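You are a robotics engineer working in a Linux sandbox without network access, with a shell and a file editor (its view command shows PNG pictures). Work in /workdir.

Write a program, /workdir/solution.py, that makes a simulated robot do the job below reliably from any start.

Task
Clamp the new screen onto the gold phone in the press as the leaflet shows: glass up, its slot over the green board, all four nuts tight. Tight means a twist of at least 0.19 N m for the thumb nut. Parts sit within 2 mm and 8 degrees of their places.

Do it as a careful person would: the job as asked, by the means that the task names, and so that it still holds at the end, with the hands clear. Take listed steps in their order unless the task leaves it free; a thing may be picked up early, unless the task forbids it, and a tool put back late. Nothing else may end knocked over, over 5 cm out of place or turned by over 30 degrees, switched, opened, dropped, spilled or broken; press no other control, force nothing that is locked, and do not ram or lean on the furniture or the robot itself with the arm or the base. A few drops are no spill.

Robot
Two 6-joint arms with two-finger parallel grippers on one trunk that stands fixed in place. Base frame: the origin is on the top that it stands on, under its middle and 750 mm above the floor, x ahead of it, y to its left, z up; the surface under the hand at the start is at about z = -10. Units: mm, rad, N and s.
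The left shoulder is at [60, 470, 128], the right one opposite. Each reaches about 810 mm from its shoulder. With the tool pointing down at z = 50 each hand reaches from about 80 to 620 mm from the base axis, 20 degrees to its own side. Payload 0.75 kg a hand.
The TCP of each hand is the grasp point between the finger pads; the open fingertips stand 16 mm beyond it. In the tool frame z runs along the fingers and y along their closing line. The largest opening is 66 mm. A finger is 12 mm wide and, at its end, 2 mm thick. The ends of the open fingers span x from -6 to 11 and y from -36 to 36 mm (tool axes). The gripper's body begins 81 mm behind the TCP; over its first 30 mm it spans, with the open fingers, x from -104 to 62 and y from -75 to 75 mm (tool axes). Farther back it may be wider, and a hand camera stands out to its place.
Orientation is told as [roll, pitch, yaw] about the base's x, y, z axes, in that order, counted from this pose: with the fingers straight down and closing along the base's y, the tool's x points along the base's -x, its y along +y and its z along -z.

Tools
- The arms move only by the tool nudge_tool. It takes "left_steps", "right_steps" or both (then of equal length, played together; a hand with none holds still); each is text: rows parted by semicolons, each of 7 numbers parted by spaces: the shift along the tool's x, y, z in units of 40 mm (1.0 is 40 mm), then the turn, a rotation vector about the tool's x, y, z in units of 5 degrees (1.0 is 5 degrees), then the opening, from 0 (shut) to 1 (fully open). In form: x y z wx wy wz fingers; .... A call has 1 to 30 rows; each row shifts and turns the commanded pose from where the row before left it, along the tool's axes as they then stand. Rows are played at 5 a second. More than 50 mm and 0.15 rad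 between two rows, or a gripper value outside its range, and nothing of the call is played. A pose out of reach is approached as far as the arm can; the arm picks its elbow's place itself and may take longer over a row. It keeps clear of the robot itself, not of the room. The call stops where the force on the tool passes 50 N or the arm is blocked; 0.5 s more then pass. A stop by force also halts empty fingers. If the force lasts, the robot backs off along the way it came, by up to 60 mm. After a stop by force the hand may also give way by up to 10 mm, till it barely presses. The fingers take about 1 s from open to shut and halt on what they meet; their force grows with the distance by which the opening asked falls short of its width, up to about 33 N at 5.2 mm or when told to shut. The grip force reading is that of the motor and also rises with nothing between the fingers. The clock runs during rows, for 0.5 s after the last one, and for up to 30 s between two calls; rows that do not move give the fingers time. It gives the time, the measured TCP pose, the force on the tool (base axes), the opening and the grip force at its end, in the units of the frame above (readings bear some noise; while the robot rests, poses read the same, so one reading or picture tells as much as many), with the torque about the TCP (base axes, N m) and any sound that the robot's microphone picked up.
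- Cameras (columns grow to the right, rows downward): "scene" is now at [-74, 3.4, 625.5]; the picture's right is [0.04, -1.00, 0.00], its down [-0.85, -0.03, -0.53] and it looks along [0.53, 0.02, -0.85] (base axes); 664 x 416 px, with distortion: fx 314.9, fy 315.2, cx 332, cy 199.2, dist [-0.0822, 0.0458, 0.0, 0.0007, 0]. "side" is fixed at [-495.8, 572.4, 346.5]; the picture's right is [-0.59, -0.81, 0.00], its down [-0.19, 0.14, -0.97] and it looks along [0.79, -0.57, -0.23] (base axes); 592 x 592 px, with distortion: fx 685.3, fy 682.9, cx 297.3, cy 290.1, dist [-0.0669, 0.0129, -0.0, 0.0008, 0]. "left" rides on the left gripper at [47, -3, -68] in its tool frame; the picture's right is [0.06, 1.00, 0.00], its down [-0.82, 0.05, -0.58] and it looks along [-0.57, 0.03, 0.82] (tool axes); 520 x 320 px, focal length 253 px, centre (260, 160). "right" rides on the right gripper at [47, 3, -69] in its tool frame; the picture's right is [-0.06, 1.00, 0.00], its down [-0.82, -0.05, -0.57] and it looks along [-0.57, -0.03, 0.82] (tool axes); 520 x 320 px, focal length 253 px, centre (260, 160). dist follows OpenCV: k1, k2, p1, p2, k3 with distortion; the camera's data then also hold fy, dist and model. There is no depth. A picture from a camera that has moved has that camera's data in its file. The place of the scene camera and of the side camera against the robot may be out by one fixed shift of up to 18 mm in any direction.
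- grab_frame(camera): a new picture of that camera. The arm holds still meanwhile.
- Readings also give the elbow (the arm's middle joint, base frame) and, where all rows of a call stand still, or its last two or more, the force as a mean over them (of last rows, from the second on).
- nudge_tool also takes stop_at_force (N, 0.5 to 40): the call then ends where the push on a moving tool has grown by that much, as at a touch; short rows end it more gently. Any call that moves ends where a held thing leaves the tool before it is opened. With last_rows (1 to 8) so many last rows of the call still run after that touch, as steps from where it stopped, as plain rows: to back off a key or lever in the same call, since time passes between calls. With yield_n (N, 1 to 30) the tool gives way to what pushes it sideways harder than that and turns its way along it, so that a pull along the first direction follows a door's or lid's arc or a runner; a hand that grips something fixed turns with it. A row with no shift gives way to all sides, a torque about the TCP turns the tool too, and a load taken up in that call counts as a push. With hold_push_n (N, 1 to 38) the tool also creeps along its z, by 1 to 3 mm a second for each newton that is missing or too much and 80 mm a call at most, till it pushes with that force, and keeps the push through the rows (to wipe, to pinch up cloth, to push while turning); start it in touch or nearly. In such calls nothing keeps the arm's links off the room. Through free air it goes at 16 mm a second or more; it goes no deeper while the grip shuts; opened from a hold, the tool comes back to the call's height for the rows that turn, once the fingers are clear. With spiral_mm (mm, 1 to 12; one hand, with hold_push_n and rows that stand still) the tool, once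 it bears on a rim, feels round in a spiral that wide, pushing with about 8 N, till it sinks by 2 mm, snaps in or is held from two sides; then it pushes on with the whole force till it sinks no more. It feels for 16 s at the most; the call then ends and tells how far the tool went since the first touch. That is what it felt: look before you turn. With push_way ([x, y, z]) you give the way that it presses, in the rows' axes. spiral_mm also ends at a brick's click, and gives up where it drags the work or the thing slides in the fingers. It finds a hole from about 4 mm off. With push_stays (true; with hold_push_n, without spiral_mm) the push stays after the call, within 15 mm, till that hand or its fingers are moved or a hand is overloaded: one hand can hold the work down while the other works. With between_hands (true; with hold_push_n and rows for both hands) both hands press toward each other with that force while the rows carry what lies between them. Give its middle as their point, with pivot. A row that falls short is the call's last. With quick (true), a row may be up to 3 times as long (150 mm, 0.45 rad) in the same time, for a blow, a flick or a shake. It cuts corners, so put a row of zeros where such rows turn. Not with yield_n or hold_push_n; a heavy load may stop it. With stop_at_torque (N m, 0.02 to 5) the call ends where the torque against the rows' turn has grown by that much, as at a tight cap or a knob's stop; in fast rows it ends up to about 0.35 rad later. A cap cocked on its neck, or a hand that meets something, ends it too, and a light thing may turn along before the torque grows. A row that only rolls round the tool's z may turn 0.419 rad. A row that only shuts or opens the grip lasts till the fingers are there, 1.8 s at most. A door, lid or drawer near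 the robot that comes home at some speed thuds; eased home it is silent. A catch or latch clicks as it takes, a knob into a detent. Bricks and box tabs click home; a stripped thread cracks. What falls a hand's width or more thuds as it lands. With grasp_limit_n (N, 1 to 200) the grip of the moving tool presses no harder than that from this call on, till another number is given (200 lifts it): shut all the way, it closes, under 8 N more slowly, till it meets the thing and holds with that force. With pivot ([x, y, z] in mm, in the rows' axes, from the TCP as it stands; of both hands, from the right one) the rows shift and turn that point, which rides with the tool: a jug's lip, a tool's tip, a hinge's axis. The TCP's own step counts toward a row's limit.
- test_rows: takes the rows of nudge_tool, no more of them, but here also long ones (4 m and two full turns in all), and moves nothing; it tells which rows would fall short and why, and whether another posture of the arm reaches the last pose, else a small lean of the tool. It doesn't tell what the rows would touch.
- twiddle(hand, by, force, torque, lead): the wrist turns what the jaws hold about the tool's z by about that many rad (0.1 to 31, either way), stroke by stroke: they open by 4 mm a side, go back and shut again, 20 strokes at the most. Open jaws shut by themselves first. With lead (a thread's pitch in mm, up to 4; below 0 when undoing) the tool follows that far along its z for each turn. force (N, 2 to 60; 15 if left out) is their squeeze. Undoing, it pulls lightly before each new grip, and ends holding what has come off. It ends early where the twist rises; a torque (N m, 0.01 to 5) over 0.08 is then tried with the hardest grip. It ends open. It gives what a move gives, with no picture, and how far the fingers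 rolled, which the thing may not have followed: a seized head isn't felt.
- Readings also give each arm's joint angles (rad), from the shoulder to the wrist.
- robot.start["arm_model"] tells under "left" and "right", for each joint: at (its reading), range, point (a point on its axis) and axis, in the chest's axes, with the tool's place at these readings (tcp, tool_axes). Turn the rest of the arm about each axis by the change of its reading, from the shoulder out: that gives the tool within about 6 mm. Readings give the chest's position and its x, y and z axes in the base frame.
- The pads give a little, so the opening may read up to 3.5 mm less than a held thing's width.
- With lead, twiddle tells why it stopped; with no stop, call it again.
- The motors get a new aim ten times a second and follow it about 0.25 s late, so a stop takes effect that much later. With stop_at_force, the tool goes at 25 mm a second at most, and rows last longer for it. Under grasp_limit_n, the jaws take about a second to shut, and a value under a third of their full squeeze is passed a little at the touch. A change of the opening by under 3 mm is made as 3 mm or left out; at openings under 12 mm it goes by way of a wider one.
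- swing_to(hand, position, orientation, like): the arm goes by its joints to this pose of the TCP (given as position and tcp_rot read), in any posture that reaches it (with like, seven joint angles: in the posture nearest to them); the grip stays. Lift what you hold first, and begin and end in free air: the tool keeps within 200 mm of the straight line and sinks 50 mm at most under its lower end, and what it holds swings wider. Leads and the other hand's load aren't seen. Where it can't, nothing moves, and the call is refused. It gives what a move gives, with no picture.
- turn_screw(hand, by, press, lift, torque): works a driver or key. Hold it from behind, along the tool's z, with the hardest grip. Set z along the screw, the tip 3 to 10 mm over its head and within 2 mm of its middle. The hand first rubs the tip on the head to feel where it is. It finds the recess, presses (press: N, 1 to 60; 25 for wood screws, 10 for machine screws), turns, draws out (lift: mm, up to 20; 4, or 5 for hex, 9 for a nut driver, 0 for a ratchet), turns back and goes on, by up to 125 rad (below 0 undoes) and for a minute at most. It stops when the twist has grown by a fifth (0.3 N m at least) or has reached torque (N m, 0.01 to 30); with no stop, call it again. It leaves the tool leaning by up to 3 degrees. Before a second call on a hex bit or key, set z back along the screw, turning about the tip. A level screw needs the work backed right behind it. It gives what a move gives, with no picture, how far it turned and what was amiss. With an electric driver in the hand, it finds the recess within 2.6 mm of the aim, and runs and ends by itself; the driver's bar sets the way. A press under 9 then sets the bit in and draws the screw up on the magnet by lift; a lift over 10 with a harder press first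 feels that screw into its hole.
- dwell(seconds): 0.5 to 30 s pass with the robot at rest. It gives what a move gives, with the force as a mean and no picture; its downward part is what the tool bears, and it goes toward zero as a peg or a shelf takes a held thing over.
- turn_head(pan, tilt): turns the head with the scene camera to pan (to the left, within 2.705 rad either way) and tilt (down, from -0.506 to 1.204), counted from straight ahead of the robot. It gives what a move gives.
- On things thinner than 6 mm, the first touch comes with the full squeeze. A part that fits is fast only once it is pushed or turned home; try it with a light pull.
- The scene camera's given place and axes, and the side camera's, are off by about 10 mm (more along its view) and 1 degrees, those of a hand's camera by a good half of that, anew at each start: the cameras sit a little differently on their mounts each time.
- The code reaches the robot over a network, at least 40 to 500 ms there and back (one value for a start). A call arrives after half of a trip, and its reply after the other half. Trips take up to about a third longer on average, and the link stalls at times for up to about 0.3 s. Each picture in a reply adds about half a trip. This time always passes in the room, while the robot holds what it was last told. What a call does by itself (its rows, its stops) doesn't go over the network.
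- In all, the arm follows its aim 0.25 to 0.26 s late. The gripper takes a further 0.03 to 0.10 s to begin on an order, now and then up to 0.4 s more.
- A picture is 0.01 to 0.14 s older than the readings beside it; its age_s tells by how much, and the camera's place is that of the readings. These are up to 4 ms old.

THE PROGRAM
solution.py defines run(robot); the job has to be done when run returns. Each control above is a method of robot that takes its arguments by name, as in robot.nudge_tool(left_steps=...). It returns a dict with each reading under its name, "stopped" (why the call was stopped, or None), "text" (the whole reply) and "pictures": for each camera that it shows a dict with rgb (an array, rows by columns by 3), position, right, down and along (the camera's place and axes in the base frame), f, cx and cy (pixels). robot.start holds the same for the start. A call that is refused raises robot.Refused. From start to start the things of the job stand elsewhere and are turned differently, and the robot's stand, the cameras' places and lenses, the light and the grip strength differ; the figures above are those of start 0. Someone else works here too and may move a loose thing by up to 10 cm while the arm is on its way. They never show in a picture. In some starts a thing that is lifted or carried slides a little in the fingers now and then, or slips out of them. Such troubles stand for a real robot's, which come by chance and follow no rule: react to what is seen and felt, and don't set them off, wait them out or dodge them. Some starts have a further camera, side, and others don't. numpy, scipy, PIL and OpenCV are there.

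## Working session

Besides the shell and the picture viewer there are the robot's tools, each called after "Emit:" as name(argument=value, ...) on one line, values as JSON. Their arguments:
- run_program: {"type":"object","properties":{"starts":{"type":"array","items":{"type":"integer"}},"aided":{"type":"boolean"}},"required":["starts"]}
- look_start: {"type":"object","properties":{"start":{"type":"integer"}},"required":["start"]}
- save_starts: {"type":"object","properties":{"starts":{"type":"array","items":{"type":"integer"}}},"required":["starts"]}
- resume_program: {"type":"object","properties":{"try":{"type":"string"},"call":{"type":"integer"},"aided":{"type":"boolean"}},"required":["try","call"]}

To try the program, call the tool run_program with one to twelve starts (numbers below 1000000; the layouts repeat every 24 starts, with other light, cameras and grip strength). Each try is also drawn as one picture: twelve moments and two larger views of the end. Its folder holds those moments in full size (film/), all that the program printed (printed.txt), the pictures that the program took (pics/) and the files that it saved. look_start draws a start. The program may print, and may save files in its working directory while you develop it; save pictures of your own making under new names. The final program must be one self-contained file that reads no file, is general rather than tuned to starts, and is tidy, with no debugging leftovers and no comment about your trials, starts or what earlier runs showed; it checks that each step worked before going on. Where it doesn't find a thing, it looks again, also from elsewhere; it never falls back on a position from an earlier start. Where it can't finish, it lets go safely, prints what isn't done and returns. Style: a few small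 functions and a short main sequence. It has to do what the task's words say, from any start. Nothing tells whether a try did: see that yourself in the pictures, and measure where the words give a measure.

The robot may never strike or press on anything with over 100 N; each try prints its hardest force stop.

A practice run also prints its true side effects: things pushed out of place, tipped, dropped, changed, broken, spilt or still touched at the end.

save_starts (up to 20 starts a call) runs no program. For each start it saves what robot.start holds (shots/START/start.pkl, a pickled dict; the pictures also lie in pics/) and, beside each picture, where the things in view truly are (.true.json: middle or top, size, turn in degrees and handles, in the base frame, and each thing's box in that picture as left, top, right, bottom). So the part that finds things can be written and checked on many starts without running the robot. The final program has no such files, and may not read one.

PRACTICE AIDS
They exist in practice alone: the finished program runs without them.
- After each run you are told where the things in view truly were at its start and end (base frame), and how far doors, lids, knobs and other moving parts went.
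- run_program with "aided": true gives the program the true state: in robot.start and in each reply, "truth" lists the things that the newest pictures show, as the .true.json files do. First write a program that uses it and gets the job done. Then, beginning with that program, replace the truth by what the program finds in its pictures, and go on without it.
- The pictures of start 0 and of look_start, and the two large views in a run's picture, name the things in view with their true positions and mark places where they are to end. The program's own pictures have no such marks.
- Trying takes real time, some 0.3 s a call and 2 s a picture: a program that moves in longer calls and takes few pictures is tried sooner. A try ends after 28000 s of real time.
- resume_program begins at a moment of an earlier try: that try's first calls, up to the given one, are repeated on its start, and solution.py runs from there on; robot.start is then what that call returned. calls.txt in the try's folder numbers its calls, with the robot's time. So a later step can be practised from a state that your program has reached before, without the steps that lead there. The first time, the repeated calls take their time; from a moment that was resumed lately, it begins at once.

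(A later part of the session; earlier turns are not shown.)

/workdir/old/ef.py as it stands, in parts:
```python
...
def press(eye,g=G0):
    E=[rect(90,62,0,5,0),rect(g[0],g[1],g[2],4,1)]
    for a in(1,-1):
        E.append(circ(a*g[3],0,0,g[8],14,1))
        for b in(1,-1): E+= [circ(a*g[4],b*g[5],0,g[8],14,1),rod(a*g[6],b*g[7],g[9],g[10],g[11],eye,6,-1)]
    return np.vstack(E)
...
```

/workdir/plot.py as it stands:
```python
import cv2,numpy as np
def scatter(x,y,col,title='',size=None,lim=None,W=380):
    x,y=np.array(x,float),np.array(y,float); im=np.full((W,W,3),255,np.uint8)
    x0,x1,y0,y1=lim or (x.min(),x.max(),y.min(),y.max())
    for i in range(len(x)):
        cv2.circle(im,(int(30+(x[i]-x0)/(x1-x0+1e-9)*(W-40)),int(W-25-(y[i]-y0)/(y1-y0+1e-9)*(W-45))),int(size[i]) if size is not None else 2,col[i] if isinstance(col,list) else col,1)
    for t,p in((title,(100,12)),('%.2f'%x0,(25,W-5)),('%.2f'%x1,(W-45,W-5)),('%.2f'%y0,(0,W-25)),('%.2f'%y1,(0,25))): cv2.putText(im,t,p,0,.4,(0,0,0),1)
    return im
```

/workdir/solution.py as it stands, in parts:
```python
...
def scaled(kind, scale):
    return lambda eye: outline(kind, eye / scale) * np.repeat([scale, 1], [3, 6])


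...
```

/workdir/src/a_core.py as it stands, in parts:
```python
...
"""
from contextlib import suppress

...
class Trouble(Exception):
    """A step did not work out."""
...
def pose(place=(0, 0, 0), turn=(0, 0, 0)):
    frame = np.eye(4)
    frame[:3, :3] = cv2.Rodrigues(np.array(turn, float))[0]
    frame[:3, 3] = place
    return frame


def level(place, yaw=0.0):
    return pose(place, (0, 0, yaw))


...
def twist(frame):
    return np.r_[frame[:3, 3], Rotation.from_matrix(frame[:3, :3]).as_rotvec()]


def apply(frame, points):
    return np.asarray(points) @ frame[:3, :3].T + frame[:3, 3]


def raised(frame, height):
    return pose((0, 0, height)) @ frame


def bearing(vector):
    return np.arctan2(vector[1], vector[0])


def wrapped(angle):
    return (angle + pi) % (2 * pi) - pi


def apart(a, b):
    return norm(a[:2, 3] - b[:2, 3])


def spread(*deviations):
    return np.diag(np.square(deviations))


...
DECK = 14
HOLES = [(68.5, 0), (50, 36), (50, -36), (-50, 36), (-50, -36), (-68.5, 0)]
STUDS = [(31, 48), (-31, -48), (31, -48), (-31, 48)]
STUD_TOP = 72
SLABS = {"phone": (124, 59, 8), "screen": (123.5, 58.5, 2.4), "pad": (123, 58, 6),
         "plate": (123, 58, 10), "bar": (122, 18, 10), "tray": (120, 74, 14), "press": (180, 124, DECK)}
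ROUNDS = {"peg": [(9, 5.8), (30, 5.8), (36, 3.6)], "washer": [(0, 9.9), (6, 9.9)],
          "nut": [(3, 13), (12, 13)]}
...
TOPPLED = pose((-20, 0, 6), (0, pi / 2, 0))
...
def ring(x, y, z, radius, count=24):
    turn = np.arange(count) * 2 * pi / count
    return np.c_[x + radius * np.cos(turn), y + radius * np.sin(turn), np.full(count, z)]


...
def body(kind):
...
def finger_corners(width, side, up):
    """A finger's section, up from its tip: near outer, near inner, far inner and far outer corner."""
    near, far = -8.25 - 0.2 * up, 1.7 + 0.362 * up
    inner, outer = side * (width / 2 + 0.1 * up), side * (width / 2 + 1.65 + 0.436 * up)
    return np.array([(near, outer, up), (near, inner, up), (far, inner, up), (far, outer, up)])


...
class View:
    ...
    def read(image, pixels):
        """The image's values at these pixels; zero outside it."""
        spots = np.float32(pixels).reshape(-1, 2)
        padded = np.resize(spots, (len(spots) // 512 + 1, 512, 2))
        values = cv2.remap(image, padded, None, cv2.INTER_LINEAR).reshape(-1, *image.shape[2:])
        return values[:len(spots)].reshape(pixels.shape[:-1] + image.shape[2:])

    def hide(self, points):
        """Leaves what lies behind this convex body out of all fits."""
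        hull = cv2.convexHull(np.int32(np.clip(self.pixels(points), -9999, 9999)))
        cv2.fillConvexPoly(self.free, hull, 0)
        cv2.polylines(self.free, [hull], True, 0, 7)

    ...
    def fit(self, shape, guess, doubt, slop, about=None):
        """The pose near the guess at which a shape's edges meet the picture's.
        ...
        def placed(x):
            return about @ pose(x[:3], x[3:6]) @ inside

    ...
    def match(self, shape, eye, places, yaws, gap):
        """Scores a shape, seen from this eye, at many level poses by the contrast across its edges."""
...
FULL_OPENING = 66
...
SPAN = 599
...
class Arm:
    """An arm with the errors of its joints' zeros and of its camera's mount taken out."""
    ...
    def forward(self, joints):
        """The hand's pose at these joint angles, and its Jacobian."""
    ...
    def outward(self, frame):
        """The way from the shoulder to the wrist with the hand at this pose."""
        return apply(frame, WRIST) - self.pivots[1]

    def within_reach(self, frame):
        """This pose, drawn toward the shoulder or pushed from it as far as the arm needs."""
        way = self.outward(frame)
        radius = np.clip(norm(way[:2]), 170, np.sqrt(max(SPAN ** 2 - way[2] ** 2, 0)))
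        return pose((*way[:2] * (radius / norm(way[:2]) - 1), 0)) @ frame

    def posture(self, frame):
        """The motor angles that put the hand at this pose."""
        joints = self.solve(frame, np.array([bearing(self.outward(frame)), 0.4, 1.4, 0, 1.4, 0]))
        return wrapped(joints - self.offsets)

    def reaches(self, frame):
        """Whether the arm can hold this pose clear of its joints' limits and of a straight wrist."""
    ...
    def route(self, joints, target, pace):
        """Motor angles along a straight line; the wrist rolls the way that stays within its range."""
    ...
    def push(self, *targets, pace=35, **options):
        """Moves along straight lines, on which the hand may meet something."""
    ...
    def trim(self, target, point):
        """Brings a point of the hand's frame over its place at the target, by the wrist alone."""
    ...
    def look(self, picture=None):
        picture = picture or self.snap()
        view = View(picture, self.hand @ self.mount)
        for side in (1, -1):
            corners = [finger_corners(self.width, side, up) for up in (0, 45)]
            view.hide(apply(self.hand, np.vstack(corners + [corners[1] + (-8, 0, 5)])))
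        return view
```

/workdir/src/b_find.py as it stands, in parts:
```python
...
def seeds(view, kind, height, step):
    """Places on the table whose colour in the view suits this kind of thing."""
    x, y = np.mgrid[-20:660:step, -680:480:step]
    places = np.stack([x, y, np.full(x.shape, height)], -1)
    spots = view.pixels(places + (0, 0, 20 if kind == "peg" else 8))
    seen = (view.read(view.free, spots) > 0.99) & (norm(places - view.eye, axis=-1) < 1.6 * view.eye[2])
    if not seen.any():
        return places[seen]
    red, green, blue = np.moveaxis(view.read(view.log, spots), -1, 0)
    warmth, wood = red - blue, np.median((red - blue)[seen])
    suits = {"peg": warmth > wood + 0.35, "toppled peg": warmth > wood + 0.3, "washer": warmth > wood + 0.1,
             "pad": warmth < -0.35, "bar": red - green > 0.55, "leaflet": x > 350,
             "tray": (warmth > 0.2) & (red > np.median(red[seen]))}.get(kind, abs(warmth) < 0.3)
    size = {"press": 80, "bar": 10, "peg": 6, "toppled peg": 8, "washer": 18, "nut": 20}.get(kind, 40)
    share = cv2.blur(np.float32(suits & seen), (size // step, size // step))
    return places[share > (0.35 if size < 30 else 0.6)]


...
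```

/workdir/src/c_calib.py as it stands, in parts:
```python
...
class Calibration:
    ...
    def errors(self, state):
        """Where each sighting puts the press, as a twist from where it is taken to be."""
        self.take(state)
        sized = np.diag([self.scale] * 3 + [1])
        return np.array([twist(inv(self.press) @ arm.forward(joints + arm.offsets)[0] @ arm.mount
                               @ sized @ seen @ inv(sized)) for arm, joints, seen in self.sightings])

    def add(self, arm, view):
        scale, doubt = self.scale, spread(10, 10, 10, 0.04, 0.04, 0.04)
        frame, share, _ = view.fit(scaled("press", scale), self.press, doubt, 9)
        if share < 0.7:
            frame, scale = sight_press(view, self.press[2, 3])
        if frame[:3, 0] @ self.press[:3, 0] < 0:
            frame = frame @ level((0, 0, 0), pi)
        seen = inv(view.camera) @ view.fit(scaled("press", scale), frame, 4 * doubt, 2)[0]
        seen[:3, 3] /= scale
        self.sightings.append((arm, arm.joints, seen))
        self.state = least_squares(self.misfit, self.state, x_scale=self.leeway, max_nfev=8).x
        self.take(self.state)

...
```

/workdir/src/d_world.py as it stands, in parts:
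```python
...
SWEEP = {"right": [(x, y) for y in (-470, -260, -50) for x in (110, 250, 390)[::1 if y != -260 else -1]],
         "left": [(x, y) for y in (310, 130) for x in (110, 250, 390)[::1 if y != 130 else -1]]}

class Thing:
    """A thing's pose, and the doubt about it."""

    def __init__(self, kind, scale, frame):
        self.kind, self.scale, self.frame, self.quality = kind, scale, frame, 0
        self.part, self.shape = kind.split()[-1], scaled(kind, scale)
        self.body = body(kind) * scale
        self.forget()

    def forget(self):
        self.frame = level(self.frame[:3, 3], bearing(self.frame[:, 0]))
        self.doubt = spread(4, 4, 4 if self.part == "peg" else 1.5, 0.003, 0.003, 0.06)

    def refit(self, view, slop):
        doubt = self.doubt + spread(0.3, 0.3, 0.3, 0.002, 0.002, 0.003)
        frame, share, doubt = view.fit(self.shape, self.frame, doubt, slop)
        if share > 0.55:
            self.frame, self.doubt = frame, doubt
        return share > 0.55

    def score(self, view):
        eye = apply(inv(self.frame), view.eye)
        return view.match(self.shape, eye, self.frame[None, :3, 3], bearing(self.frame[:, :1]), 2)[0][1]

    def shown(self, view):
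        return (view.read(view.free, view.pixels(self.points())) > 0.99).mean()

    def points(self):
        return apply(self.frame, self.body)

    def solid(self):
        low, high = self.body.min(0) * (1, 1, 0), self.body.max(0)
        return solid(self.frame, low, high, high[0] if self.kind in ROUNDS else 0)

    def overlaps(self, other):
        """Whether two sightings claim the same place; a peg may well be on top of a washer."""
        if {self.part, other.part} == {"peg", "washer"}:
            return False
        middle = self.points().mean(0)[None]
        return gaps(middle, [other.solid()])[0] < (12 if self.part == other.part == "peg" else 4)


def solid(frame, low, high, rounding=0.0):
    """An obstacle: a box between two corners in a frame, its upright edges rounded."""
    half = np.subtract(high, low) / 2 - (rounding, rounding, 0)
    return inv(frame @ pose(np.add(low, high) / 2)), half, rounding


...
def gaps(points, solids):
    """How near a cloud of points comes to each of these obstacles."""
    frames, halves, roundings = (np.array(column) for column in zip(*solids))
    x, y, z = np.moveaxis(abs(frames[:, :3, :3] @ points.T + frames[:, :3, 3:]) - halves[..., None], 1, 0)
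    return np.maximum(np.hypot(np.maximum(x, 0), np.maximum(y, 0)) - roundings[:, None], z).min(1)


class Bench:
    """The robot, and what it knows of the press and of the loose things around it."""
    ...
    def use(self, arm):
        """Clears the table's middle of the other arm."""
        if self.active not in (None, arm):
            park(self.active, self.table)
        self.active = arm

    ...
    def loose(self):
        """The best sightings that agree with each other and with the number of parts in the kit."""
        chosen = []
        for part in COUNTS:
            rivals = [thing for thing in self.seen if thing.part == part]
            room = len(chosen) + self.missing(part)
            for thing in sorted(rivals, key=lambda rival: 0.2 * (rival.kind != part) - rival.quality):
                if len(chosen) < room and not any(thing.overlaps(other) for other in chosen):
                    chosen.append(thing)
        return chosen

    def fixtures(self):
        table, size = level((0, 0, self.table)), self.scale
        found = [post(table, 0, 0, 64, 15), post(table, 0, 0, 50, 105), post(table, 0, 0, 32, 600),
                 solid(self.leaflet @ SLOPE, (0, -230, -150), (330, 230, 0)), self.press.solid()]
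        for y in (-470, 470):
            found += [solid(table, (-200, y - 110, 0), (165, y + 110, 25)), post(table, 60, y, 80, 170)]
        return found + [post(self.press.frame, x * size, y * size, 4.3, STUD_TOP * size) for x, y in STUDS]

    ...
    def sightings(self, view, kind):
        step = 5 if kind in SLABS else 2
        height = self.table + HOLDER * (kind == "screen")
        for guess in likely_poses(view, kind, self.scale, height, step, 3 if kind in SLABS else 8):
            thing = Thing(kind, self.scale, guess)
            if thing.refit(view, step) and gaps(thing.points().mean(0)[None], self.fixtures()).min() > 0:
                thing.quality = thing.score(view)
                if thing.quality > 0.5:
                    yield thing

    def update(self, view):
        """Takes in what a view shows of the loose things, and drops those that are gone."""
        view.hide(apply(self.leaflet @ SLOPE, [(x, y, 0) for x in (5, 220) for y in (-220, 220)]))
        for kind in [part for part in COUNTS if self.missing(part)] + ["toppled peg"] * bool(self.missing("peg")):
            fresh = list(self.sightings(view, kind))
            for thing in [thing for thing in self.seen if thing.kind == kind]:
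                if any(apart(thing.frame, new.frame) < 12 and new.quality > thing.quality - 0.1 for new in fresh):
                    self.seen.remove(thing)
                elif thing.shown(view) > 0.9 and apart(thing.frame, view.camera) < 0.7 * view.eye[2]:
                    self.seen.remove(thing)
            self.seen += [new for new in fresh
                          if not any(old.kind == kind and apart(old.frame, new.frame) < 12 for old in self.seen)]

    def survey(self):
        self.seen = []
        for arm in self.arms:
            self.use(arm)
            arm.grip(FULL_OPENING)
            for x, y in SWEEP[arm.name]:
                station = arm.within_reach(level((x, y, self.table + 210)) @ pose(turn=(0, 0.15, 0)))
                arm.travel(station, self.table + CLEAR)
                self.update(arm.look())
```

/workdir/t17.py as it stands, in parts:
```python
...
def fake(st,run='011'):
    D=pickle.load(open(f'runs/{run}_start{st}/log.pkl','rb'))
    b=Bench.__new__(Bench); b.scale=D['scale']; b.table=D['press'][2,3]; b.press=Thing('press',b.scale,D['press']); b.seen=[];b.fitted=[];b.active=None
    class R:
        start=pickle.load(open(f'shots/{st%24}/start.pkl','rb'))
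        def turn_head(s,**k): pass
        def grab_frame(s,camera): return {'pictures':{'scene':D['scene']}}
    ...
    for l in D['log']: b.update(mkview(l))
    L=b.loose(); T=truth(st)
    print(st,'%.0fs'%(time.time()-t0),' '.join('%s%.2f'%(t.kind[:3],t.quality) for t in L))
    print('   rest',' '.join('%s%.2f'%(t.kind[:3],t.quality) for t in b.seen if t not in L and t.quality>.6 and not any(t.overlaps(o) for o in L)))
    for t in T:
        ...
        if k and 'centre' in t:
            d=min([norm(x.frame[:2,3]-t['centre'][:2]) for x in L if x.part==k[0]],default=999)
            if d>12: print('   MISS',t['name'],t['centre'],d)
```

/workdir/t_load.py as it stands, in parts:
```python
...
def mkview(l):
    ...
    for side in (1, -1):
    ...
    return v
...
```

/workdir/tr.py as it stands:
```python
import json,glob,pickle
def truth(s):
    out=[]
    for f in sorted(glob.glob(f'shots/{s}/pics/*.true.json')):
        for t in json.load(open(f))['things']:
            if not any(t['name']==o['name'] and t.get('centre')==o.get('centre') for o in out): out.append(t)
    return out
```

View /workdir/v/a.png

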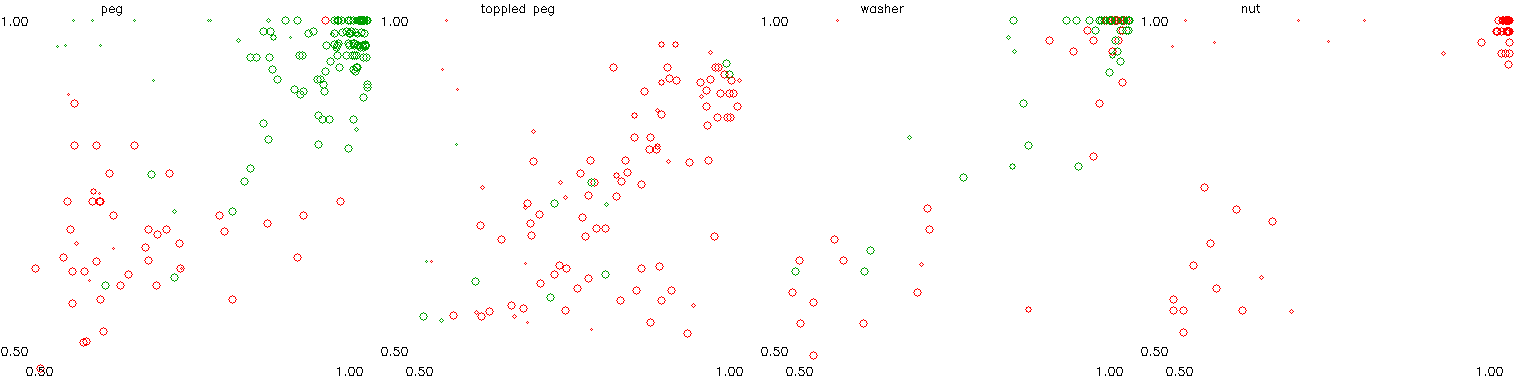

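```bash
cd /workdir
python - <<'E'
s=open('src/d_world.py').read()
a=s.index('SWEEP ='); b=s.index('class Thing')
s=s[:a]+'''SWEEP = {"right": [(230, -470, 0), (390, -470, 0), (390, -260, 0), (230, -260, 0), (70, -300, 0.5),
                   (60, -250, 1.5), (110, -50, 0), (250, -50, 0), (390, -50, 0)],
         "left": [(390, 310, 0), (230, 310, 0), (70, 300, -0.3), (60, 250, -1.5), (110, 130, 0),
                  (250, 130, 0), (390, 130, 0)]}


'''+s[b:]
a=s.index('    def refit'); b=s.index('    def shown')
s=s[:a]+'''    def refit(self, view, slop):
        """Moves the pose to where a view shows the thing, if it does; gives the share of edges met."""
        doubt = self.doubt + spread(0.3, 0.3, 0.3, 0.002, 0.002, 0.003)
        frame, share, doubt = view.fit(self.shape, self.frame, doubt, slop)
        if share < 0.55:
            return 0
        self.frame, self.doubt = frame, doubt
        return share

    def contrast(self, view):
        eye = apply(inv(self.frame), view.eye)
        return view.match(self.shape, eye, self.frame[None, :3, 3], bearing(self.frame[:, :1]), 2)[0][1]

'''+s[b:]
s=s.replace('''        middle = self.points().mean(0)[None]
        return gaps(middle, [other.solid()])[0] < (12 if self.part == other.part == "peg" else 4)''','''        middle = np.array([(*self.frame[:2, 3], other.frame[2, 3])])
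        return gaps(middle, [other.solid()])[0] < (10 if self.part == other.part == "peg" else 4)''')
s=s.replace('''            if thing.refit(view, step) and gaps(thing.points().mean(0)[None], self.fixtures()).min() > 0:
                thing.quality = thing.score(view)
                if thing.quality > 0.5:
                    yield thing''','''            thing.quality = thing.refit(view, step) * thing.contrast(view)
            if thing.quality > 0.35 and gaps(thing.points().mean(0)[None], self.fixtures()).min() > 0:
                yield thing''')
a=s.index('            fresh = list('); b=s.index('    def survey')
s=s[:a]+'''            fresh = list(self.sightings(view, kind))
            for thing in [thing for thing in self.seen if thing.kind == kind]:
                again = max((new for new in fresh if apart(thing.frame, new.frame) < 12),
                            key=lambda new: new.quality, default=None)
                fresh = [new for new in fresh if apart(thing.frame, new.frame) >= 12]
                if again and again.quality > thing.quality - 0.1:
                    thing.frame, thing.doubt, thing.quality = again.frame, again.doubt, again.quality
                elif not again and thing.shown(view) > 0.9 and apart(thing.frame, view.camera) < 0.7 * view.eye[2]:
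                    self.seen.remove(thing)
            self.seen += fresh

'''+s[b:]
s=s.replace('''            for x, y in SWEEP[arm.name]:
                station = arm.within_reach(level((x, y, self.table + 210)) @ pose(turn=(0, 0.15, 0)))''','''            for x, y, yaw in SWEEP[arm.name]:
                station = arm.within_reach(level((x, y, self.table + 210), yaw) @ pose(turn=(0, 0.15, 0)))''')
s=s.replace("key=lambda rival: 0.2 * (rival.kind != part) - rival.quality","key=lambda rival: 0.1 * (rival.kind != part) - rival.quality")
open('src/d_world.py','w').write(s)
s=open('src/b_find.py').read()
s=s.replace("np.mgrid[-20:660:step","np.mgrid[-60:660:step")
s=s.replace('''    seen = (view.read(view.free, spots) > 0.99) & (norm(places - view.eye, axis=-1) < 1.6 * view.eye[2])''','''    farthest = view.eye[2] * (1.2 if kind == "toppled peg" else 1.6)
    seen = (view.read(view.free, spots) > 0.99) & (norm(places - view.eye, axis=-1) < farthest)''')
open('src/b_find.py','w').write(s)
E
sed -i 's/off=0//' t17.py; python - <<'E'
s=open('/workdir/t17.py').read()
s=s.replace("L=b.loose(); T=truth(st)","L=b.loose(); T=truth(st); tp=[t for t in T if 'press' in t['name'].split()][0]; off=b.press.frame[:2,3]-tp['centre'][:2]").replace("x.frame[:2,3]-t['centre'][:2]","x.frame[:2,3]-off-t['centre'][:2]").replace("t.quality>.6 ","t.quality>.45 ")
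open('/workdir/t17.py','w').write(s)
E
python t17.py
```

```text
14 22s pho0.86 scr0.99 pad0.97 bar0.98 bar0.97 tra0.98 pla0.98 nut1.00 nut1.00 nut0.99 nut0.99 peg0.96 peg0.96 peg0.91 peg0.90 peg0.65 peg0.55 was1.00 was0.99 was0.97
   rest peg0.51
   MISS brass peg [250.0, 13.0, 10.0] 179.82026114579327
   MISS yellow washer [247.0, 10.0, 2.0] 107.06866874360378
17 25s pho0.94 scr1.00 pad1.00 bar0.97 bar0.93 tra0.96 pla0.99 nut1.00 nut1.00 nut1.00 nut0.98 peg0.93 peg0.90 peg0.89 peg0.88 peg0.84 peg0.82 was0.98 was0.91 was0.89 was0.87
   rest 
20 23s pho0.85 scr1.00 pad0.98 bar0.98 bar0.97 tra0.93 pla0.97 nut1.00 nut1.00 nut0.98 nut0.96 peg0.99 peg0.99 peg0.97 peg0.97 peg0.94 peg0.91 was1.00 was0.99 was0.91 was0.58
   rest peg0.47 peg0.51 top0.50 top0.52 peg0.45
2 19s pho0.89 scr0.95 pad0.99 bar0.94 bar0.90 tra0.88 pla0.97 nut1.00 nut1.00 nut1.00 nut1.00 peg0.95 peg0.95 peg0.95 peg0.94 peg0.86 peg0.41 was0.95 was0.91 was0.91 was0.85
   rest 
   MISS brass peg [62.0, 61.0, 16.0] 225.51008581053756
7 19s scr0.99 pad0.99 bar0.96 bar0.91 tra0.97 pla0.98 nut1.00 nut1.00 nut1.00 nut0.97 peg0.98 peg0.98 peg0.96 peg0.96 peg0.96 peg0.92 was0.98 was0.97 was0.96 was0.96
   rest peg0.53 peg0.54
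   MISS gold phone [40.0, -139.0, 4.0] 999
```

```bash
cd /workdir; python - <<'E'
s=open('src/d_world.py').read()
s=s.replace('''        self.frame = level(self.frame[:3, 3], bearing(self.frame[:, 0]))
''','''        self.frame = level(self.frame[:3, 3], 0 if self.kind in ROUNDS else bearing(self.frame[:, 0]))
''')
s=s.replace('''        self.body = body(kind) * scale
''','''        self.body, self.posture = body(kind) * scale, np.eye(4) if kind == self.part else sized(TOPPLED, scale)
''')
open('src/d_world.py','w').write(s)
s=open('src/a_core.py').read()
s=s.replace('''def bearing(vector):''','''def sized(frame, scale):
    return pose(frame[:3, 3] * (scale - 1)) @ frame


def bearing(vector):''')
open('src/a_core.py','w').write(s)
s=open('src/c_calib.py').read()
s=s.replace('''        sized = np.diag([self.scale] * 3 + [1])
''','').replace('''@ sized @ seen @ inv(sized)) for''','''@ sized(seen, self.scale)) for''')
s=s.replace('''        seen[:3, 3] /= scale
        self.sightings.append((arm, arm.joints, seen))''','''        self.sightings.append((arm, arm.joints, sized(seen, 1 / scale)))''')
open('src/c_calib.py','w').write(s)
E
cat > src/e_plan.py <<'E'


# ---------------------------------------------------------------- choosing how to move a part

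WIDTHS = {"peg": 11.6, "washer": 20, "nut": 26, **{kind: size[1] for kind, size in SLABS.items()}}
PITCHES = [0, -0.15, -0.3, 0.3, -0.45, 0.45, -0.6, 0.6, -0.72, 0.72]
OVER_PEGS, OVER_STUDS = 45, 82
Move = namedtuple("Move", "cost arm thing pitch pick goals")


def block(xs, ys, zs):
    return np.stack(np.meshgrid(xs, ys, zs), -1).reshape(-1, 3)


GRIPPER = np.vstack([block((-62, -46, -31), (-21, -7, 7, 21), (68, 97)),
                     block((-32, 0, 32), np.linspace(-75, 75, 11), (97, 130)),
                     block((55, 80, 104), (-30, 0, 30), (108, 150))]
                    + [ring(0, 0, z, 48, 10) for z in (170, 220, 260)])


def hand_cloud(opening):
    fingers = [finger_corners(opening, side, up) for side in (1, -1) for up in range(0, 66, 8)]
    middles = [(corners[:2] + corners[:1:-1]) / 2 for corners in fingers]
    return np.vstack([GRIPPER, *fingers, *middles])


def opening_for(thing):
    return min(WIDTHS[thing.part] * thing.scale + 12, FULL_OPENING)


def variants(part, frame):
    """The poses in which a part looks as it does in this one."""
    count = 24 if part in ROUNDS else 1 if part == "screen" else 2
    return [frame @ level((0, 0, 0), 2 * pi * index / count) for index in range(count)]


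def grasps(thing, pitch):
    """The hand's poses at which it can take a thing with its fingers pitched by this much."""
    height = {"peg": 17 * thing.scale, "screen": -2}.get(thing.kind, 0) + 6 * abs(np.sin(pitch))
    middle = thing.frame @ pose((4 if thing.kind == "toppled peg" else 0, 0, height))
    tilt = pose(turn=(0, pitch, 0)) @ pose((2.5 + 3 * np.tan(pitch) * (thing.kind != "peg"), 0, 0))
    return [frame @ tilt for frame in variants("peg" if thing.kind in ROUNDS else "slab", middle)]


def ranked(bench, arm, hands, opening, solids, height):
    """Yields the cost and pose of those hand poses that are clear and in reach, the easiest first."""
    cloud, costed = hand_cloud(opening), []
    for hand in hands:
        over = raised(hand, max(bench.table + height - hand[2, 3], 10))
        span = max(norm(arm.outward(hand)), norm(arm.outward(over)))
        if span < SPAN:
            points = apply(hand, cloud)
            room = np.r_[gaps(points, solids), points[:len(GRIPPER), 2].min() - bench.table]
            roll = wrapped(bearing(np.cross(hand[:3, 1], (0, 0, 1))) - bearing(arm.outward(hand)))
            cost = 8 * np.exp(-room / 3).sum() + 0.25 * abs(roll) + max(0, span - 575) / 25
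            costed += [(cost + 3 * np.arccos(min(hand[2, 2], 1)), hand, over)] * int(room.min() > 0.5)
    for cost, hand, over in sorted(costed, key=lambda entry: entry[0]):
        if arm.reaches(hand) and arm.reaches(over):
            yield cost, hand


def ways_to_put(bench, arm, thing, grip, goals):
    solids = bench.solids(without=thing)
    return ranked(bench, arm, [goal @ inv(grip) for goal in goals], opening_for(thing), solids, OVER_STUDS)


def best_move(bench, things, goals):
    """The easiest way to take one of these things to one of these poses with a single grasp."""
    best = Move(np.inf, *[None] * 5)
    for pitch, arm, thing in product(PITCHES, bench.arms, things):
        if 3 * abs(pitch) < best.cost:
            picks = ranked(bench, arm, grasps(thing, pitch), opening_for(thing), bench.solids(thing), OVER_PEGS)
            for cost, pick in islice(picks, 1 if thing.kind in ROUNDS else 2):
                cost += 0.3 * (arm is not bench.active) + 4 * (1 - thing.quality)
                if cost < best.cost:
                    grip = inv(pick) @ thing.frame @ thing.posture
                    cost += next(ways_to_put(bench, arm, thing, grip, goals), [np.inf])[0]
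                    best = Move(cost, arm, thing, pitch, pick, goals) if cost < best.cost else best
    return best


def free_spots(bench, kind):
    """Yields a part at empty places of the table, those nearest to the press first."""
    solids = bench.solids()
    places = sorted(block(range(130, 480, 35), range(-350, 280, 35), bench.table),
                    key=lambda place: norm(place - bench.press.frame[:3, 3]))
    for place, yaw in product(places, [0] if kind in ROUNDS else np.arange(8) * pi / 4):
        spot = Thing(kind, bench.scale, level(place, yaw))
        if gaps(np.vstack([spot.points(), (spot.points() + place) / 2]), solids).min() > 28:
            yield spot


def next_move(bench, things, goals):
    """A move to the goal, or else to a place on the table from which the goal is easier to reach."""
    best = best_move(bench, things, goals)
    if best.cost < 12:
        return best
    part, detours = things[0].part, []
    for spot in islice(free_spots(bench, part), 40):
        spot.quality = 1
        onward = best_move(bench, [spot], goals).cost
        if onward < 6:
            move = best_move(bench, things, variants(part, spot.frame))
            if move.cost + onward + 2 < best.cost:
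                return move
    if best.arm is None:
        raise Trouble("no grasp takes a %s to its place" % part)
    return best
E
cat > src/f_act.py <<'E'


# ---------------------------------------------------------------- handling parts

CARRY = 98
SQUEEZE = {"screen": 12, "pad": 8, "phone": 20}


def carry(bench, arm, target, load=None):
    """Takes the hand to a place above a pose, over the low things and round the tall ones."""
    bench.use(arm)
    cloud = hand_cloud(arm.opening) if load is None else np.vstack([hand_cloud(arm.width), load.points()])
    ends = [arm.within_reach(raised(frame, max(0, bench.table + CARRY - apply(frame, cloud)[:, 2].min())))
            for frame in (arm.hand, target)]
    round_about = [arm.within_reach(level((260, end[1, 3], end[2, 3]), bearing(end[:, 0]))) for end in ends]

    def room(way):
        path, solids = [arm.posture(way[0])], bench.fixtures()
        with suppress(Trouble):
            for frame in way[1:]:
                path += arm.route(path[-1], frame, 35)
            return min(gaps(apply(arm.forward(joints + arm.offsets)[0], cloud), solids).min() for joints in path)
        return -np.inf

    way = max([ends, [ends[0], *round_about, ends[1]]], key=lambda way: min(room(way), 12) - len(way))
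    lift = raised(arm.hand, 20)
    arm.move(*[lift] * int(lift[2, 3] < ends[0][2, 3] and arm.reaches(lift)), *way)


def aim(arm, target, point, tolerance):
    """Brings a point of the hand's frame over its place at the target."""
    for _ in range(4):
        miss = norm((apply(target, point) - apply(arm.hand, point))[:2])
        if miss < tolerance:
            break
        if miss > 4:
            arm.move(raised(target, arm.hand[2, 3] - target[2, 3]))
        else:
            arm.trim(target, point)


class Load:
    """A part in a hand."""

    def __init__(self, arm, thing, grip):
        self.arm, self.thing, self.grip = arm, thing, grip

    def points(self):
        return apply(self.grip, body(self.thing.part) * self.thing.scale)

    def refit(self, view):
        """Follows the part where it has slid in the fingers."""
        if abs(self.arm.width + 1.5 - WIDTHS[self.thing.part] * self.thing.scale) > 4:
            raise Trouble("the %s is not in the hand" % self.thing.part)
        hand, doubt = self.arm.hand, spread(2, 0.3, 1.5, 0.005, 0.04, 0.005)
        frame, share, _ = view.fit(scaled(self.thing.part, self.thing.scale), hand @ self.grip, doubt, 4, hand)
        if share > 0.6:
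            self.grip = inv(hand) @ frame
        view.hide(apply(hand, self.points()))
        return share


def pick(bench, move):
    arm, thing = move.arm, move.thing
    target = lambda: min(grasps(thing, move.pitch), key=lambda hand: norm((hand - move.pick)[:3, :3]))
    arm.opening = FULL_OPENING
    carry(bench, arm, move.pick)
    bench.update(arm.look())
    if thing not in bench.loose() or apart(target(), move.pick) > 10:
        raise Trouble("the %s is not where it was" % thing.part)
    arm.opening = opening_for(thing)
    arm.move(raised(target(), bench.table + OVER_PEGS - target()[2, 3]))
    for height in (thing.points()[:, 2].max() + 5 - target()[2, 3], -1):
        if not thing.refit(arm.look(), 4):
            raise Trouble("the %s is not where it was" % thing.part)
        aim(arm, target(), (0, 0, 0), 0.7 if height < 0 else 4)
        arm.push(raised(target(), height))
    thing.refit(arm.look(), 3)
    aim(arm, target(), (0, 0, 0), 1)
    grip = inv(target()) @ thing.frame @ thing.posture
    grip[[0, 2], 3] = (inv(arm.hand) @ thing.frame @ thing.posture)[[0, 2], 3]
    arm.grip(0, grasp_limit_n=SQUEEZE.get(thing.part, 200))
    bench.seen.remove(thing)
    arm.move(raised(arm.hand, 25))
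    load = Load(arm, thing, grip)
    load.refit(arm.look())
    return load


def sight(bench, load):
    """Looks at the part in the hand and at the press behind it."""
    view = load.arm.look()
    load.refit(view)
    for thing in bench.placed():
        view.hide(thing.points())
    return bench.press.refit(view, 5)


def lower(arm, depth, travel):
    """Lowers the hand in stages to a height; tells whether nothing held it back."""
    start = arm.hand
    for left in np.linspace(travel, -3, int(travel // 12) + 2)[1:]:
        arm.push(raised(start, depth + left - start[2, 3]))
        if arm.hand[2, 3] > depth + max(left + 4, 3.5):
            return False
    return True


def release(bench, load):
    arm = load.arm
    arm.grip(opening_for(load.thing))
    arm.move(raised(arm.hand, bench.table + OVER_STUDS - arm.hand[2, 3]))


def fit_in(bench, load, seats):
    """Puts the part in the hand onto one of its seats, given in the press's frame."""
    arm, part = load.arm, load.thing.part
    ways = ways_to_put(bench, arm, load.thing, load.grip, [bench.press.frame @ seat for seat in seats])
    planned = next(ways, None)
    if planned is None:
        raise Trouble("the %s lies too far off in the hand" % part)
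    seat = min(seats, key=lambda seat: norm(bench.press.frame @ seat @ inv(load.grip) - planned[1]))
    target = lambda: bench.press.frame @ seat @ inv(load.grip)
    entry = (DECK if part == "peg" else DECK + 27 if part in STACK else STUD_TOP) * bench.scale - seat[2, 3] + 3
    carry(bench, arm, target(), load)
    bench.press.forget()
    if not sight(bench, load):
        raise Trouble("the press is not where it was")
    arm.move(raised(target(), max(entry + 10, bench.table + OVER_STUDS - target()[2, 3])))
    for _ in range(3):
        arm.move(raised(target(), entry))
        sight(bench, load)
        aim(arm, target(), load.grip[:3, 3], 0.3 if part == "peg" else 0.7)
        if lower(arm, target()[2, 3], entry):
            release(bench, load)
            return seat
        arm.move(raised(arm.hand, 12))
    raise Trouble("the %s does not go in" % part)


def set_down(bench, load, goals):
    """Puts the part in the hand on the table."""
    arm = load.arm
    target = next(ways_to_put(bench, arm, load.thing, load.grip, goals))[1]
    carry(bench, arm, target, load)
    load.refit(arm.look())
    arm.move(raised(target, 12))
    arm.push(raised(arm.hand, target[2, 3] - 2 - arm.hand[2, 3]))
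    release(bench, load)
    arm.grip(FULL_OPENING)
    bench.update(arm.look())


# ---------------------------------------------------------------- the job

STACK = {"phone": 2, "screen": 10, "pad": 12.4, "plate": 18.4}
STEPS = ([("peg", level((x, y, DECK - 9))) for x, y in HOLES]
         + [(part, level((0, 0, DECK + height))) for part, height in STACK.items()]
         + [("bar", level((x, 0, DECK + 28.4), pi / 2)) for x in (31, -31)]
         + [("washer", level((x, y, DECK + 38.4))) for x, y in STUDS]
         + [("nut", level((x, y, DECK + 49))) for x, y in STUDS])


def install(bench, part, seat):
    seats = variants(part, dict(bench.fitted)["phone"] @ pose((0, 0, 8 * bench.scale)) if part == "screen" else seat)
    for _ in range(4):
        things = [thing for thing in bench.loose() if thing.part == part]
        if not things:
            bench.survey()
            continue
        goals = [bench.press.frame @ seat for seat in seats]
        move = next_move(bench, things, goals)
        load = pick(bench, move)
        if move.goals is goals:
            bench.fitted.append((part, fit_in(bench, load, seats)))
            return
        set_down(bench, load, move.goals)
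    raise Trouble("a %s could not be fitted" % part)


def run(robot):
    bench = Bench(robot)
    bench.survey()
    for part, seat in STEPS:
        install(bench, part, sized(seat, bench.scale))
E
sed -i 's/^from contextlib import suppress/from collections import namedtuple\nfrom contextlib import suppress\nfrom itertools import islice, product/' src/a_core.py
cat > x_dev.py <<'E'


import pickle, time, os, sys, traceback
np.set_printoptions(suppress=True,precision=1,linewidth=170)
CFG=dict(stop=99,resume=None,verbose=1,surveyonly=0)
#CFG
LOG=[]; T0=time.time(); G={}
class Proxy:
    def __init__(s,r,start=None): s.r=r; s.n=0; s.start=start or r.start; s.Refused=r.Refused
    def __getattr__(s,k):
        def f(**a):
            s.n+=1; o=getattr(s.r,k)(**a); G['clock']=o.get('clock')
            if o.get('stopped'): print('   !! stopped',s.n,k,o['stopped'])
            if 'sound' in o['text'].lower(): print('   !! sound',s.n,[l for l in o['text'].split('\n') if 'sound' in l.lower()])
            if o.get('truth'): G['truth']=o['truth']
            return o
        return f
def err(a,b): return np.r_[(a-b)[:3,3],twist(a@inv(b))[3:]*57.3]
def wrap(owner,name,after=None,before=None):
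    old=owner[name] if isinstance(owner,dict) else getattr(owner,name)
    def new(*a,**k):
        if before: before(*a,**k)
        o=old(*a,**k)
        if after: after(o,*a,**k)
        return o
    owner.__setitem__(name,new) if isinstance(owner,dict) else setattr(owner,name,new)
def V(*a):
    if CFG['verbose']>1: print('     ',G['robot'].n,*a)
def _look(v,arm,*a):
    G['views']=G.get('views',0)+1
    v.rec=dict(n=G['robot'].n,arm=arm.name,pic=dict(G['pic'],rgb=cv2.imencode('.jpg',np.uint8(G['pic']['rgb']),[1,97])[1]),hand=arm.hand,mount=arm.mount,width=arm.width,by=sys._getframe(2).f_code.co_name,fits=[]); LOG.append(v.rec)
wrap(Arm,'snap',lambda o,arm:G.update(pic=o)); wrap(Arm,'look',_look)
def _push(o,arm,*t,**k):
    G.setdefault('moves',[]).append(dict(n=G['robot'].n,arm=arm.name,j0=G['j0'],l0=G['l0'],goal=arm.posture(t[-1]),j=arm.joints,lead=o,err=err(arm.hand,t[-1]),by=sys._getframe(2).f_code.co_name))
    V(sys._getframe(2).f_code.co_name,'z%.1f'%(t[-1][2,3]-G['bench'].table) if 'bench' in G else '',err(arm.hand,t[-1]),'F',np.array(arm.reply[arm.name+'_wrist_force']))
wrap(Arm,'push',_push,lambda arm,*t,**k:G.update(j0=arm.joints,l0=arm.lead))
wrap(Arm,'trim',lambda o,arm,t,p:V('trim',G['m0'],'->',(apply(arm.hand,p)-apply(t,p))[:2]),lambda arm,t,p:G.update(m0=(apply(arm.hand,p)-apply(t,p))[:2]))
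wrap(Arm,'grip',lambda o,arm,*a,**k:V('grip',arm.width,arm.reply[arm.name+'_grasp_force']))
def _refit(o,t,view,*a):
    by=sys._getframe(2).f_code.co_name
    if by!='sightings':
        V('refit',t.kind,'%.2f'%o,err(t.frame,G['f0']),'z%.1f'%(t.frame[2,3]-G['bench'].table)); view.rec['fits'].append((t.kind,t.frame,o))
wrap(Thing,'refit',_refit,lambda t,*a:G.update(f0=t.frame))
def _lrefit(o,l,view):
    V('load','%.2f'%(o or 0),l.grip[:3,3],'pitch %.1f'%np.degrees(np.arctan2(l.grip[0,2],l.grip[2,2]))); view.rec['fits'].append((l.thing.part,l.arm.hand@l.grip,o))
wrap(Load,'refit',_lrefit)
wrap(globals(),'next_move',lambda m,b,t,g:CFG['verbose'] and print('  ',G['robot'].n,m.thing.kind,m.thing.frame[:2,3].round(),'q%.2f'%m.thing.quality,m.arm.name,m.pitch,'cost %.1f'%m.cost,'' if m.goals is g else 'RELAY %s'%m.goals[0][:2,3]))
def _tr(s,*a):
    f=sys._getframe(1).f_code.co_name
    if f not in('solve','sight_press'): print('   TROUBLE',G['robot'].n,f,*a)
Trouble.__init__=_tr
def dump(b):
    return dict(n=b.robot.n,start={k:v for k,v in b.robot.start.items() if k!='pictures'},arms=[{k:v for k,v in vars(a).items() if k not in('robot','reply')} for a in b.arms],active=b.active and b.arms.index(b.active),
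        press=b.press.frame,seen=[(t.kind,t.frame,t.quality) for t in b.seen],rest={k:v for k,v in vars(b).items() if k not in('robot','arms','active','press','seen')})
def restore(S,robot):
    b=Bench.__new__(Bench); vars(b).update(S['rest']); b.fitted=list(b.fitted); b.robot=robot; b.arms=[]
    for d in S['arms']:
        a=Arm.__new__(Arm); vars(a).update(d); a.robot=robot; b.arms.append(a)
    b.active=None if S['active'] is None else b.arms[S['active']]; b.press=Thing('press',b.scale,S['press']); b.seen=[]
    for k,F,q in S['seen']:
        t=Thing(k,b.scale,F); t.quality=q; b.seen.append(t)
    return b
STATES=[]
def _inst(b,part,*a):
    STATES.append(dump(b))
    if len(b.fitted)>=CFG['stop']: raise KeyboardInterrupt
    if CFG['verbose']: print('step',len(b.fitted),part,'call',b.robot.n,'t %.0f'%(time.time()-T0))
wrap(globals(),'install',None,_inst)
wrap(Bench,'survey',lambda o,b:print('survey',b.robot.n,'s %.3f'%b.scale,b.press.frame[:3,3],' '.join('%s%.2f'%(t.kind[:3],t.quality) for t in b.loose() if t.quality<.8),len(b.loose())),lambda b:G.update(bench=b))
_run=run
def run(robot):
    G['robot']=robot=Proxy(robot)
    try:
        if CFG['resume']:
            S=[s for s in pickle.load(open(CFG['resume'][0],'rb'))['states'] if s['n']==CFG['resume'][1]][0]
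            robot.n=S['n']; robot.start=S['start']; G['bench']=b=restore(S,robot)
            for part,seat in STEPS[len(b.fitted):]: install(b,part,sized(seat,b.scale))
        else: _run(robot)
    except KeyboardInterrupt: pass
    except Exception: print(traceback.format_exc()[-900:])
    print('end call',robot.n,'t %.0f'%(time.time()-T0),'clock',G.get('clock'))
    pickle.dump(dict(log=LOG,states=STATES,moves=G.get('moves'),scale=G['bench'].scale),open('log.pkl','wb'))
E
cat > dev <<'E'
#!/bin/bash
# ./dev "stop=3,verbose=2" [extra.py]: solution.py with the development harness
cd /workdir; sed "s|^#CFG|CFG.update($1)|" x_dev.py > /tmp/x_dev.py; ./mk /tmp/x_dev.py $2
E
chmod +x dev; cat > t21.py <<'E'
from t17 import *
for st in(17,20,2):
    b,D=fake(st)
    for l in D['log']: b.update(mkview(l))
    for part,seat in STEPS:
        seat=sized(seat,b.scale); t0=time.time(); goals=[b.press.frame@s for s in variants(part,seat)]
        m=next_move(b,[t for t in b.loose() if t.part==part],goals)
        print(st,part,m.arm.name[0],m.pitch,'%.1f'%m.cost,'' if m.goals is goals else 'relay','%.1fs'%(time.time()-t0),end=' | ')
        b.seen.remove(m.thing); b.fitted.append((part,seat)); b.active=m.arm
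    print()
E
python t21.py
```

```text
17 peg l 0 1.2  1.1s | 17 peg l 0 1.4  1.4s | 17 peg l 0 1.4  0.9s | 17 peg r 0 2.4  1.3s | 17 peg r -0.3 3.9  1.1s | 17 peg r -0.45 4.5  0.6s | 17 phone r 0 6.1  0.4s | 17 screen r 0 2.2  0.3s | 17 pad r 0 2.0  0.2s | 17 plate r 0 1.6  0.1s | 17 bar r 0 0.8  0.1s | 17 bar r 0 1.0  0.1s | 17 washer r 0 0.5  0.2s | 17 washer r -0.15 2.1  0.9s | 17 washer l 0 0.9  0.1s | 17 washer l 0 1.6  0.1s | 17 nut l 0 0.1  0.1s | 17 nut r 0 0.6  0.1s | 17 nut l 0 0.7  0.1s | 17 nut l 0 1.1  0.1s | 
20 peg l 0 1.2  0.9s | 20 peg l 0 1.4  1.3s | 20 peg l 0 1.4  0.9s | 20 peg l 0 1.4  0.7s | 20 peg l 0 1.8  0.5s | 20 peg l 0 1.6  0.2s | 20 phone r 0 10.9  0.4s | 20 screen r 0 4.0  0.3s | 20 pad r 0 3.4  0.3s | 20 plate r 0 1.8  0.2s | 20 bar r 0 0.8  0.1s | 20 bar l 0 0.9  0.1s | 20 washer l 0 0.5  0.2s | 20 washer l 0 0.6  0.1s | 20 washer l 0 1.6  0.3s | 20 washer l -0.15 1.9  0.3s | 20 nut l 0 0.2  0.1s | 20 nut l 0 0.2  0.1s | 20 nut l 0 0.4  0.0s | 20 nut l -0.15 1.4  0.1s | 
2 peg l 0 1.3  0.8s | 2 peg l 0 1.5  1.1s | 2 peg l 0 1.8  1.1s | 2 peg l 0 2.0  0.8s | 2 peg l -0.15 2.9  0.8s | 2 peg l 0 4.1  0.4s | 2 phone r 0 10.9  0.4s | 2 screen r 0 4.7  0.3s | Traceback (most recent call last):
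  File "/workdir/t21.py", line 7, in <module>
    m=next_move(b,[t for t in b.loose() if t.part==part],goals)
  File "<string>", line 914, in next_move
t_load.Trouble: no grasp takes a pad to its place
```

```bash
cd /workdir
./dev "stop=2,verbose=2"
```

```text
1182 solution.py
```

Emit:
run_program(starts=[17], aided=true)

```text
start 17: the program ran to its end; ended at 290 s after 138 calls; force stops 0; side effects: none; picture: runs/012_start17/film.png
truly, at the start (base frame, mm): press base middle [283.0, -45.0, 30.0], turned -92.0 degrees; brass peg middle [339.0, 108.0, 11.0], turned -125.0 degrees; brass peg middle [177.0, -16.0, 11.0], turned -6.0 degrees; brass peg middle [386.0, -13.0, 11.0], turned -120.0 degrees; brass peg middle [84.0, 130.0, 11.0], turned -56.0 degrees; brass peg middle [468.0, 16.0, 11.0], turned -67.0 degrees; brass peg middle [115.0, -45.0, 11.0], turned -115.0 degrees; gold phone middle [129.0, -214.0, -3.0], turned -60.0 degrees; new screen middle [275.0, -284.0, 4.0], turned 15.0 degrees; blue rubber pad middle [247.0, -419.0, -4.0], turned 96.0 degrees; pressure plate middle [433.0, -466.0, -2.0], turned -107.0 degrees; red clamp bar middle [452.0, -187.0, -2.0], turned -178.0 degrees; red clamp bar middle [385.0, -304.0, -2.0], turned -170.0 degrees; yellow washer middle [424.0, -63.0, -4.0], turned -21.0 degrees; yellow washer middle [71.0, 138.0, -4.0], turned -25.0 degrees; yellow washer middle [132.0, 154.0, -4.0], turned 63.0 degrees
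truly, at the end (base frame, mm): press base middle [283.0, -45.0, 30.0], turned -92.0 degrees; brass peg middle [285.0, 27.0, 16.0], turned -141.0 degrees; brass peg middle [177.0, -16.0, 11.0], turned -6.0 degrees; brass peg middle [386.0, -13.0, 11.0], turned -120.0 degrees; brass peg middle [84.0, 130.0, 11.0], turned -56.0 degrees; brass peg middle [468.0, 16.0, 11.0], turned -67.0 degrees; brass peg middle [246.0, 9.0, 16.0], turned -177.0 degrees; gold phone middle [129.0, -214.0, -3.0], turned -60.0 degrees; new screen middle [275.0, -284.0, 4.0], turned 15.0 degrees; blue rubber pad middle [247.0, -419.0, -4.0], turned 96.0 degrees; pressure plate middle [433.0, -466.0, -2.0], turned -107.0 degrees; red clamp bar middle [452.0, -187.0, -2.0], turned -178.0 degrees; red clamp bar middle [385.0, -304.0, -2.0], turned -170.0 degrees; yellow washer middle [424.0, -63.0, -4.0], turned -21.0 degrees; yellow washer middle [71.0, 138.0, -4.0], turned -25.0 degrees; yellow washer middle [132.0, 154.0, -4.0], turned 63.0 degrees
 [-0.1 -0.6]
      101 grip 11.2 29.7
      102 move z39.8 [-2.3  2.5 -3.2  0.3  0.3  0.1] F [ 0.1 -1.  -4.8]
      103 load 0.83 [ -3.2   0.4 -14.7] pitch -0.2
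      104 move z103.2 [ 1.2  1.5  0.1  0.4 -0.3  0. ] F [-5.3 10.5 -2.5]
      105 load 0.90 [ -3.    0.6 -14.5] pitch -0.9
      105 refit press 0.86 [ 0.1  0.   0.   0.  -0.1  0. ] z0.0
      106 move z82.0 [ 2.1 -2.3  2.  -0.5 -0.4 -0.2] F [ 0.7 -0.1  2.6]
      107 move z32.3 [ 0.3 -0.1 -1.5 -0.   0.1 -0.1] F [-0.2  1.4  3.1]
      108 load 0.90 [ -2.6   0.7 -14.5] pitch -1.5
      108 refit press 0.00 [ 0.  0.  0. -0. -0.  0.] z0.0
      109 trim [ 0.4 -0.5] -> [-0.7  0.7]
      110 trim [-0.7  0.7] -> [0.6 0.2]
      111 trim [0.6 0.2] -> [-0.8  0.4]
      112 trim [-0.8  0.4] -> [0.9 0.1]
      113 lower z24.5 [-0.9 -0.3 -0.4 -0.4 -0.2 -0.1] F [ 1.8 -2.3  2.6]
      114 lower z16.7 [ 0.  -0.4  2.2 -0.3 -0.1 -0.1] F [-3.2  4.3  4.3]
      115 grip 24.3 0.0
      116 move z82.0 [-0.   2.1 -1.3  0.8  0.1  0.2] F [ 0.2 -1.9 -4.4]
step 1 peg call 116 t 172
   116 peg [122. -45.] q0.91 left 0 cost 1.4 
      117 move z98.0 [-1.1  0.9  1.8  0.3 -0.3 -0.1] F [-0.9 13.2 -0.8]
      119 move z45.0 [ 0.7 -2.1  0.6 -0.5 -0.4 -0.1] F [-0.1 -0.9  2.9]
      120 refit peg 0.94 [ 0.2 -0.1  0.2 -0.1  0.  -0.7] z-1.9
      121 pick z41.2 [ 0.4 -0.4 -0.4  0.1  0.1  0.7] F [-0.3 -1.8  4.2]
      122 refit peg 0.98 [ 0.1 -0.2 -0.  -0.   0.   0. ] z-2.0
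      123 pick z15.0 [ 0.4 -0.3  1.2 -0.  -0.   0.4] F [-1.3 -0.2  2.9]
      124 refit peg 0.96 [-0.1 -0.   0.4 -0.1 -0.1  0.6] z-1.6
      125 grip 11.2 29.4
      126 move z39.7 [ 0.   3.8 -2.   0.6  0.  -0.1] F [ 0.6 -1.5 -5. ]
      127 load 0.69 [ -2.9   0.4 -15.3] pitch -0.8
      128 move z103.8 [ 0.8 -0.8 -0.2 -0.5  0.3  0.6] F [ 1.5 -5.6 -2.3]
      129 load 0.69 [ -3.    0.4 -14.9] pitch -1.1
      129 refit press 0.93 [-0.2 -0.9 -0.3  0.1 -0.  -0. ] z-0.2
      130 move z82.0 [ 1.2 -2.1  1.3 -0.6 -0.2  0.1] F [ 1.3 -1.   3.4]
      131 move z32.5 [-0.2 -0.8  1.2 -0.1  0.1 -0.1] F [0.2 0.6 2.7]
      132 load 0.83 [ -2.2   0.6 -14.8] pitch -2.4
      132 refit press 0.00 [ 0.  0.  0.  0. -0. -0.] z-0.2
      133 trim [-0.7 -1.2] -> [-0.7  1.5]
      134 trim [-0.7  1.5] -> [ 0.1 -0. ]
      135 lower z24.6 [-0.3 -0.7 -0.3 -0.2 -0.2 -0.2] F [ 0.6 -1.   2.8]
      136 lower z16.8 [-0.3 -1.   2.6 -0.2 -0.2 -0.3] F [-0.4  0.3  5.4]
      137 grip 24.3 0.0
      138 move z82.0 [-0.5  1.1 -2.8  0.5  0.3  0.2] F [ 0.1 -1.6 -4.6]
end call 138 t 198 clock 289.5
```

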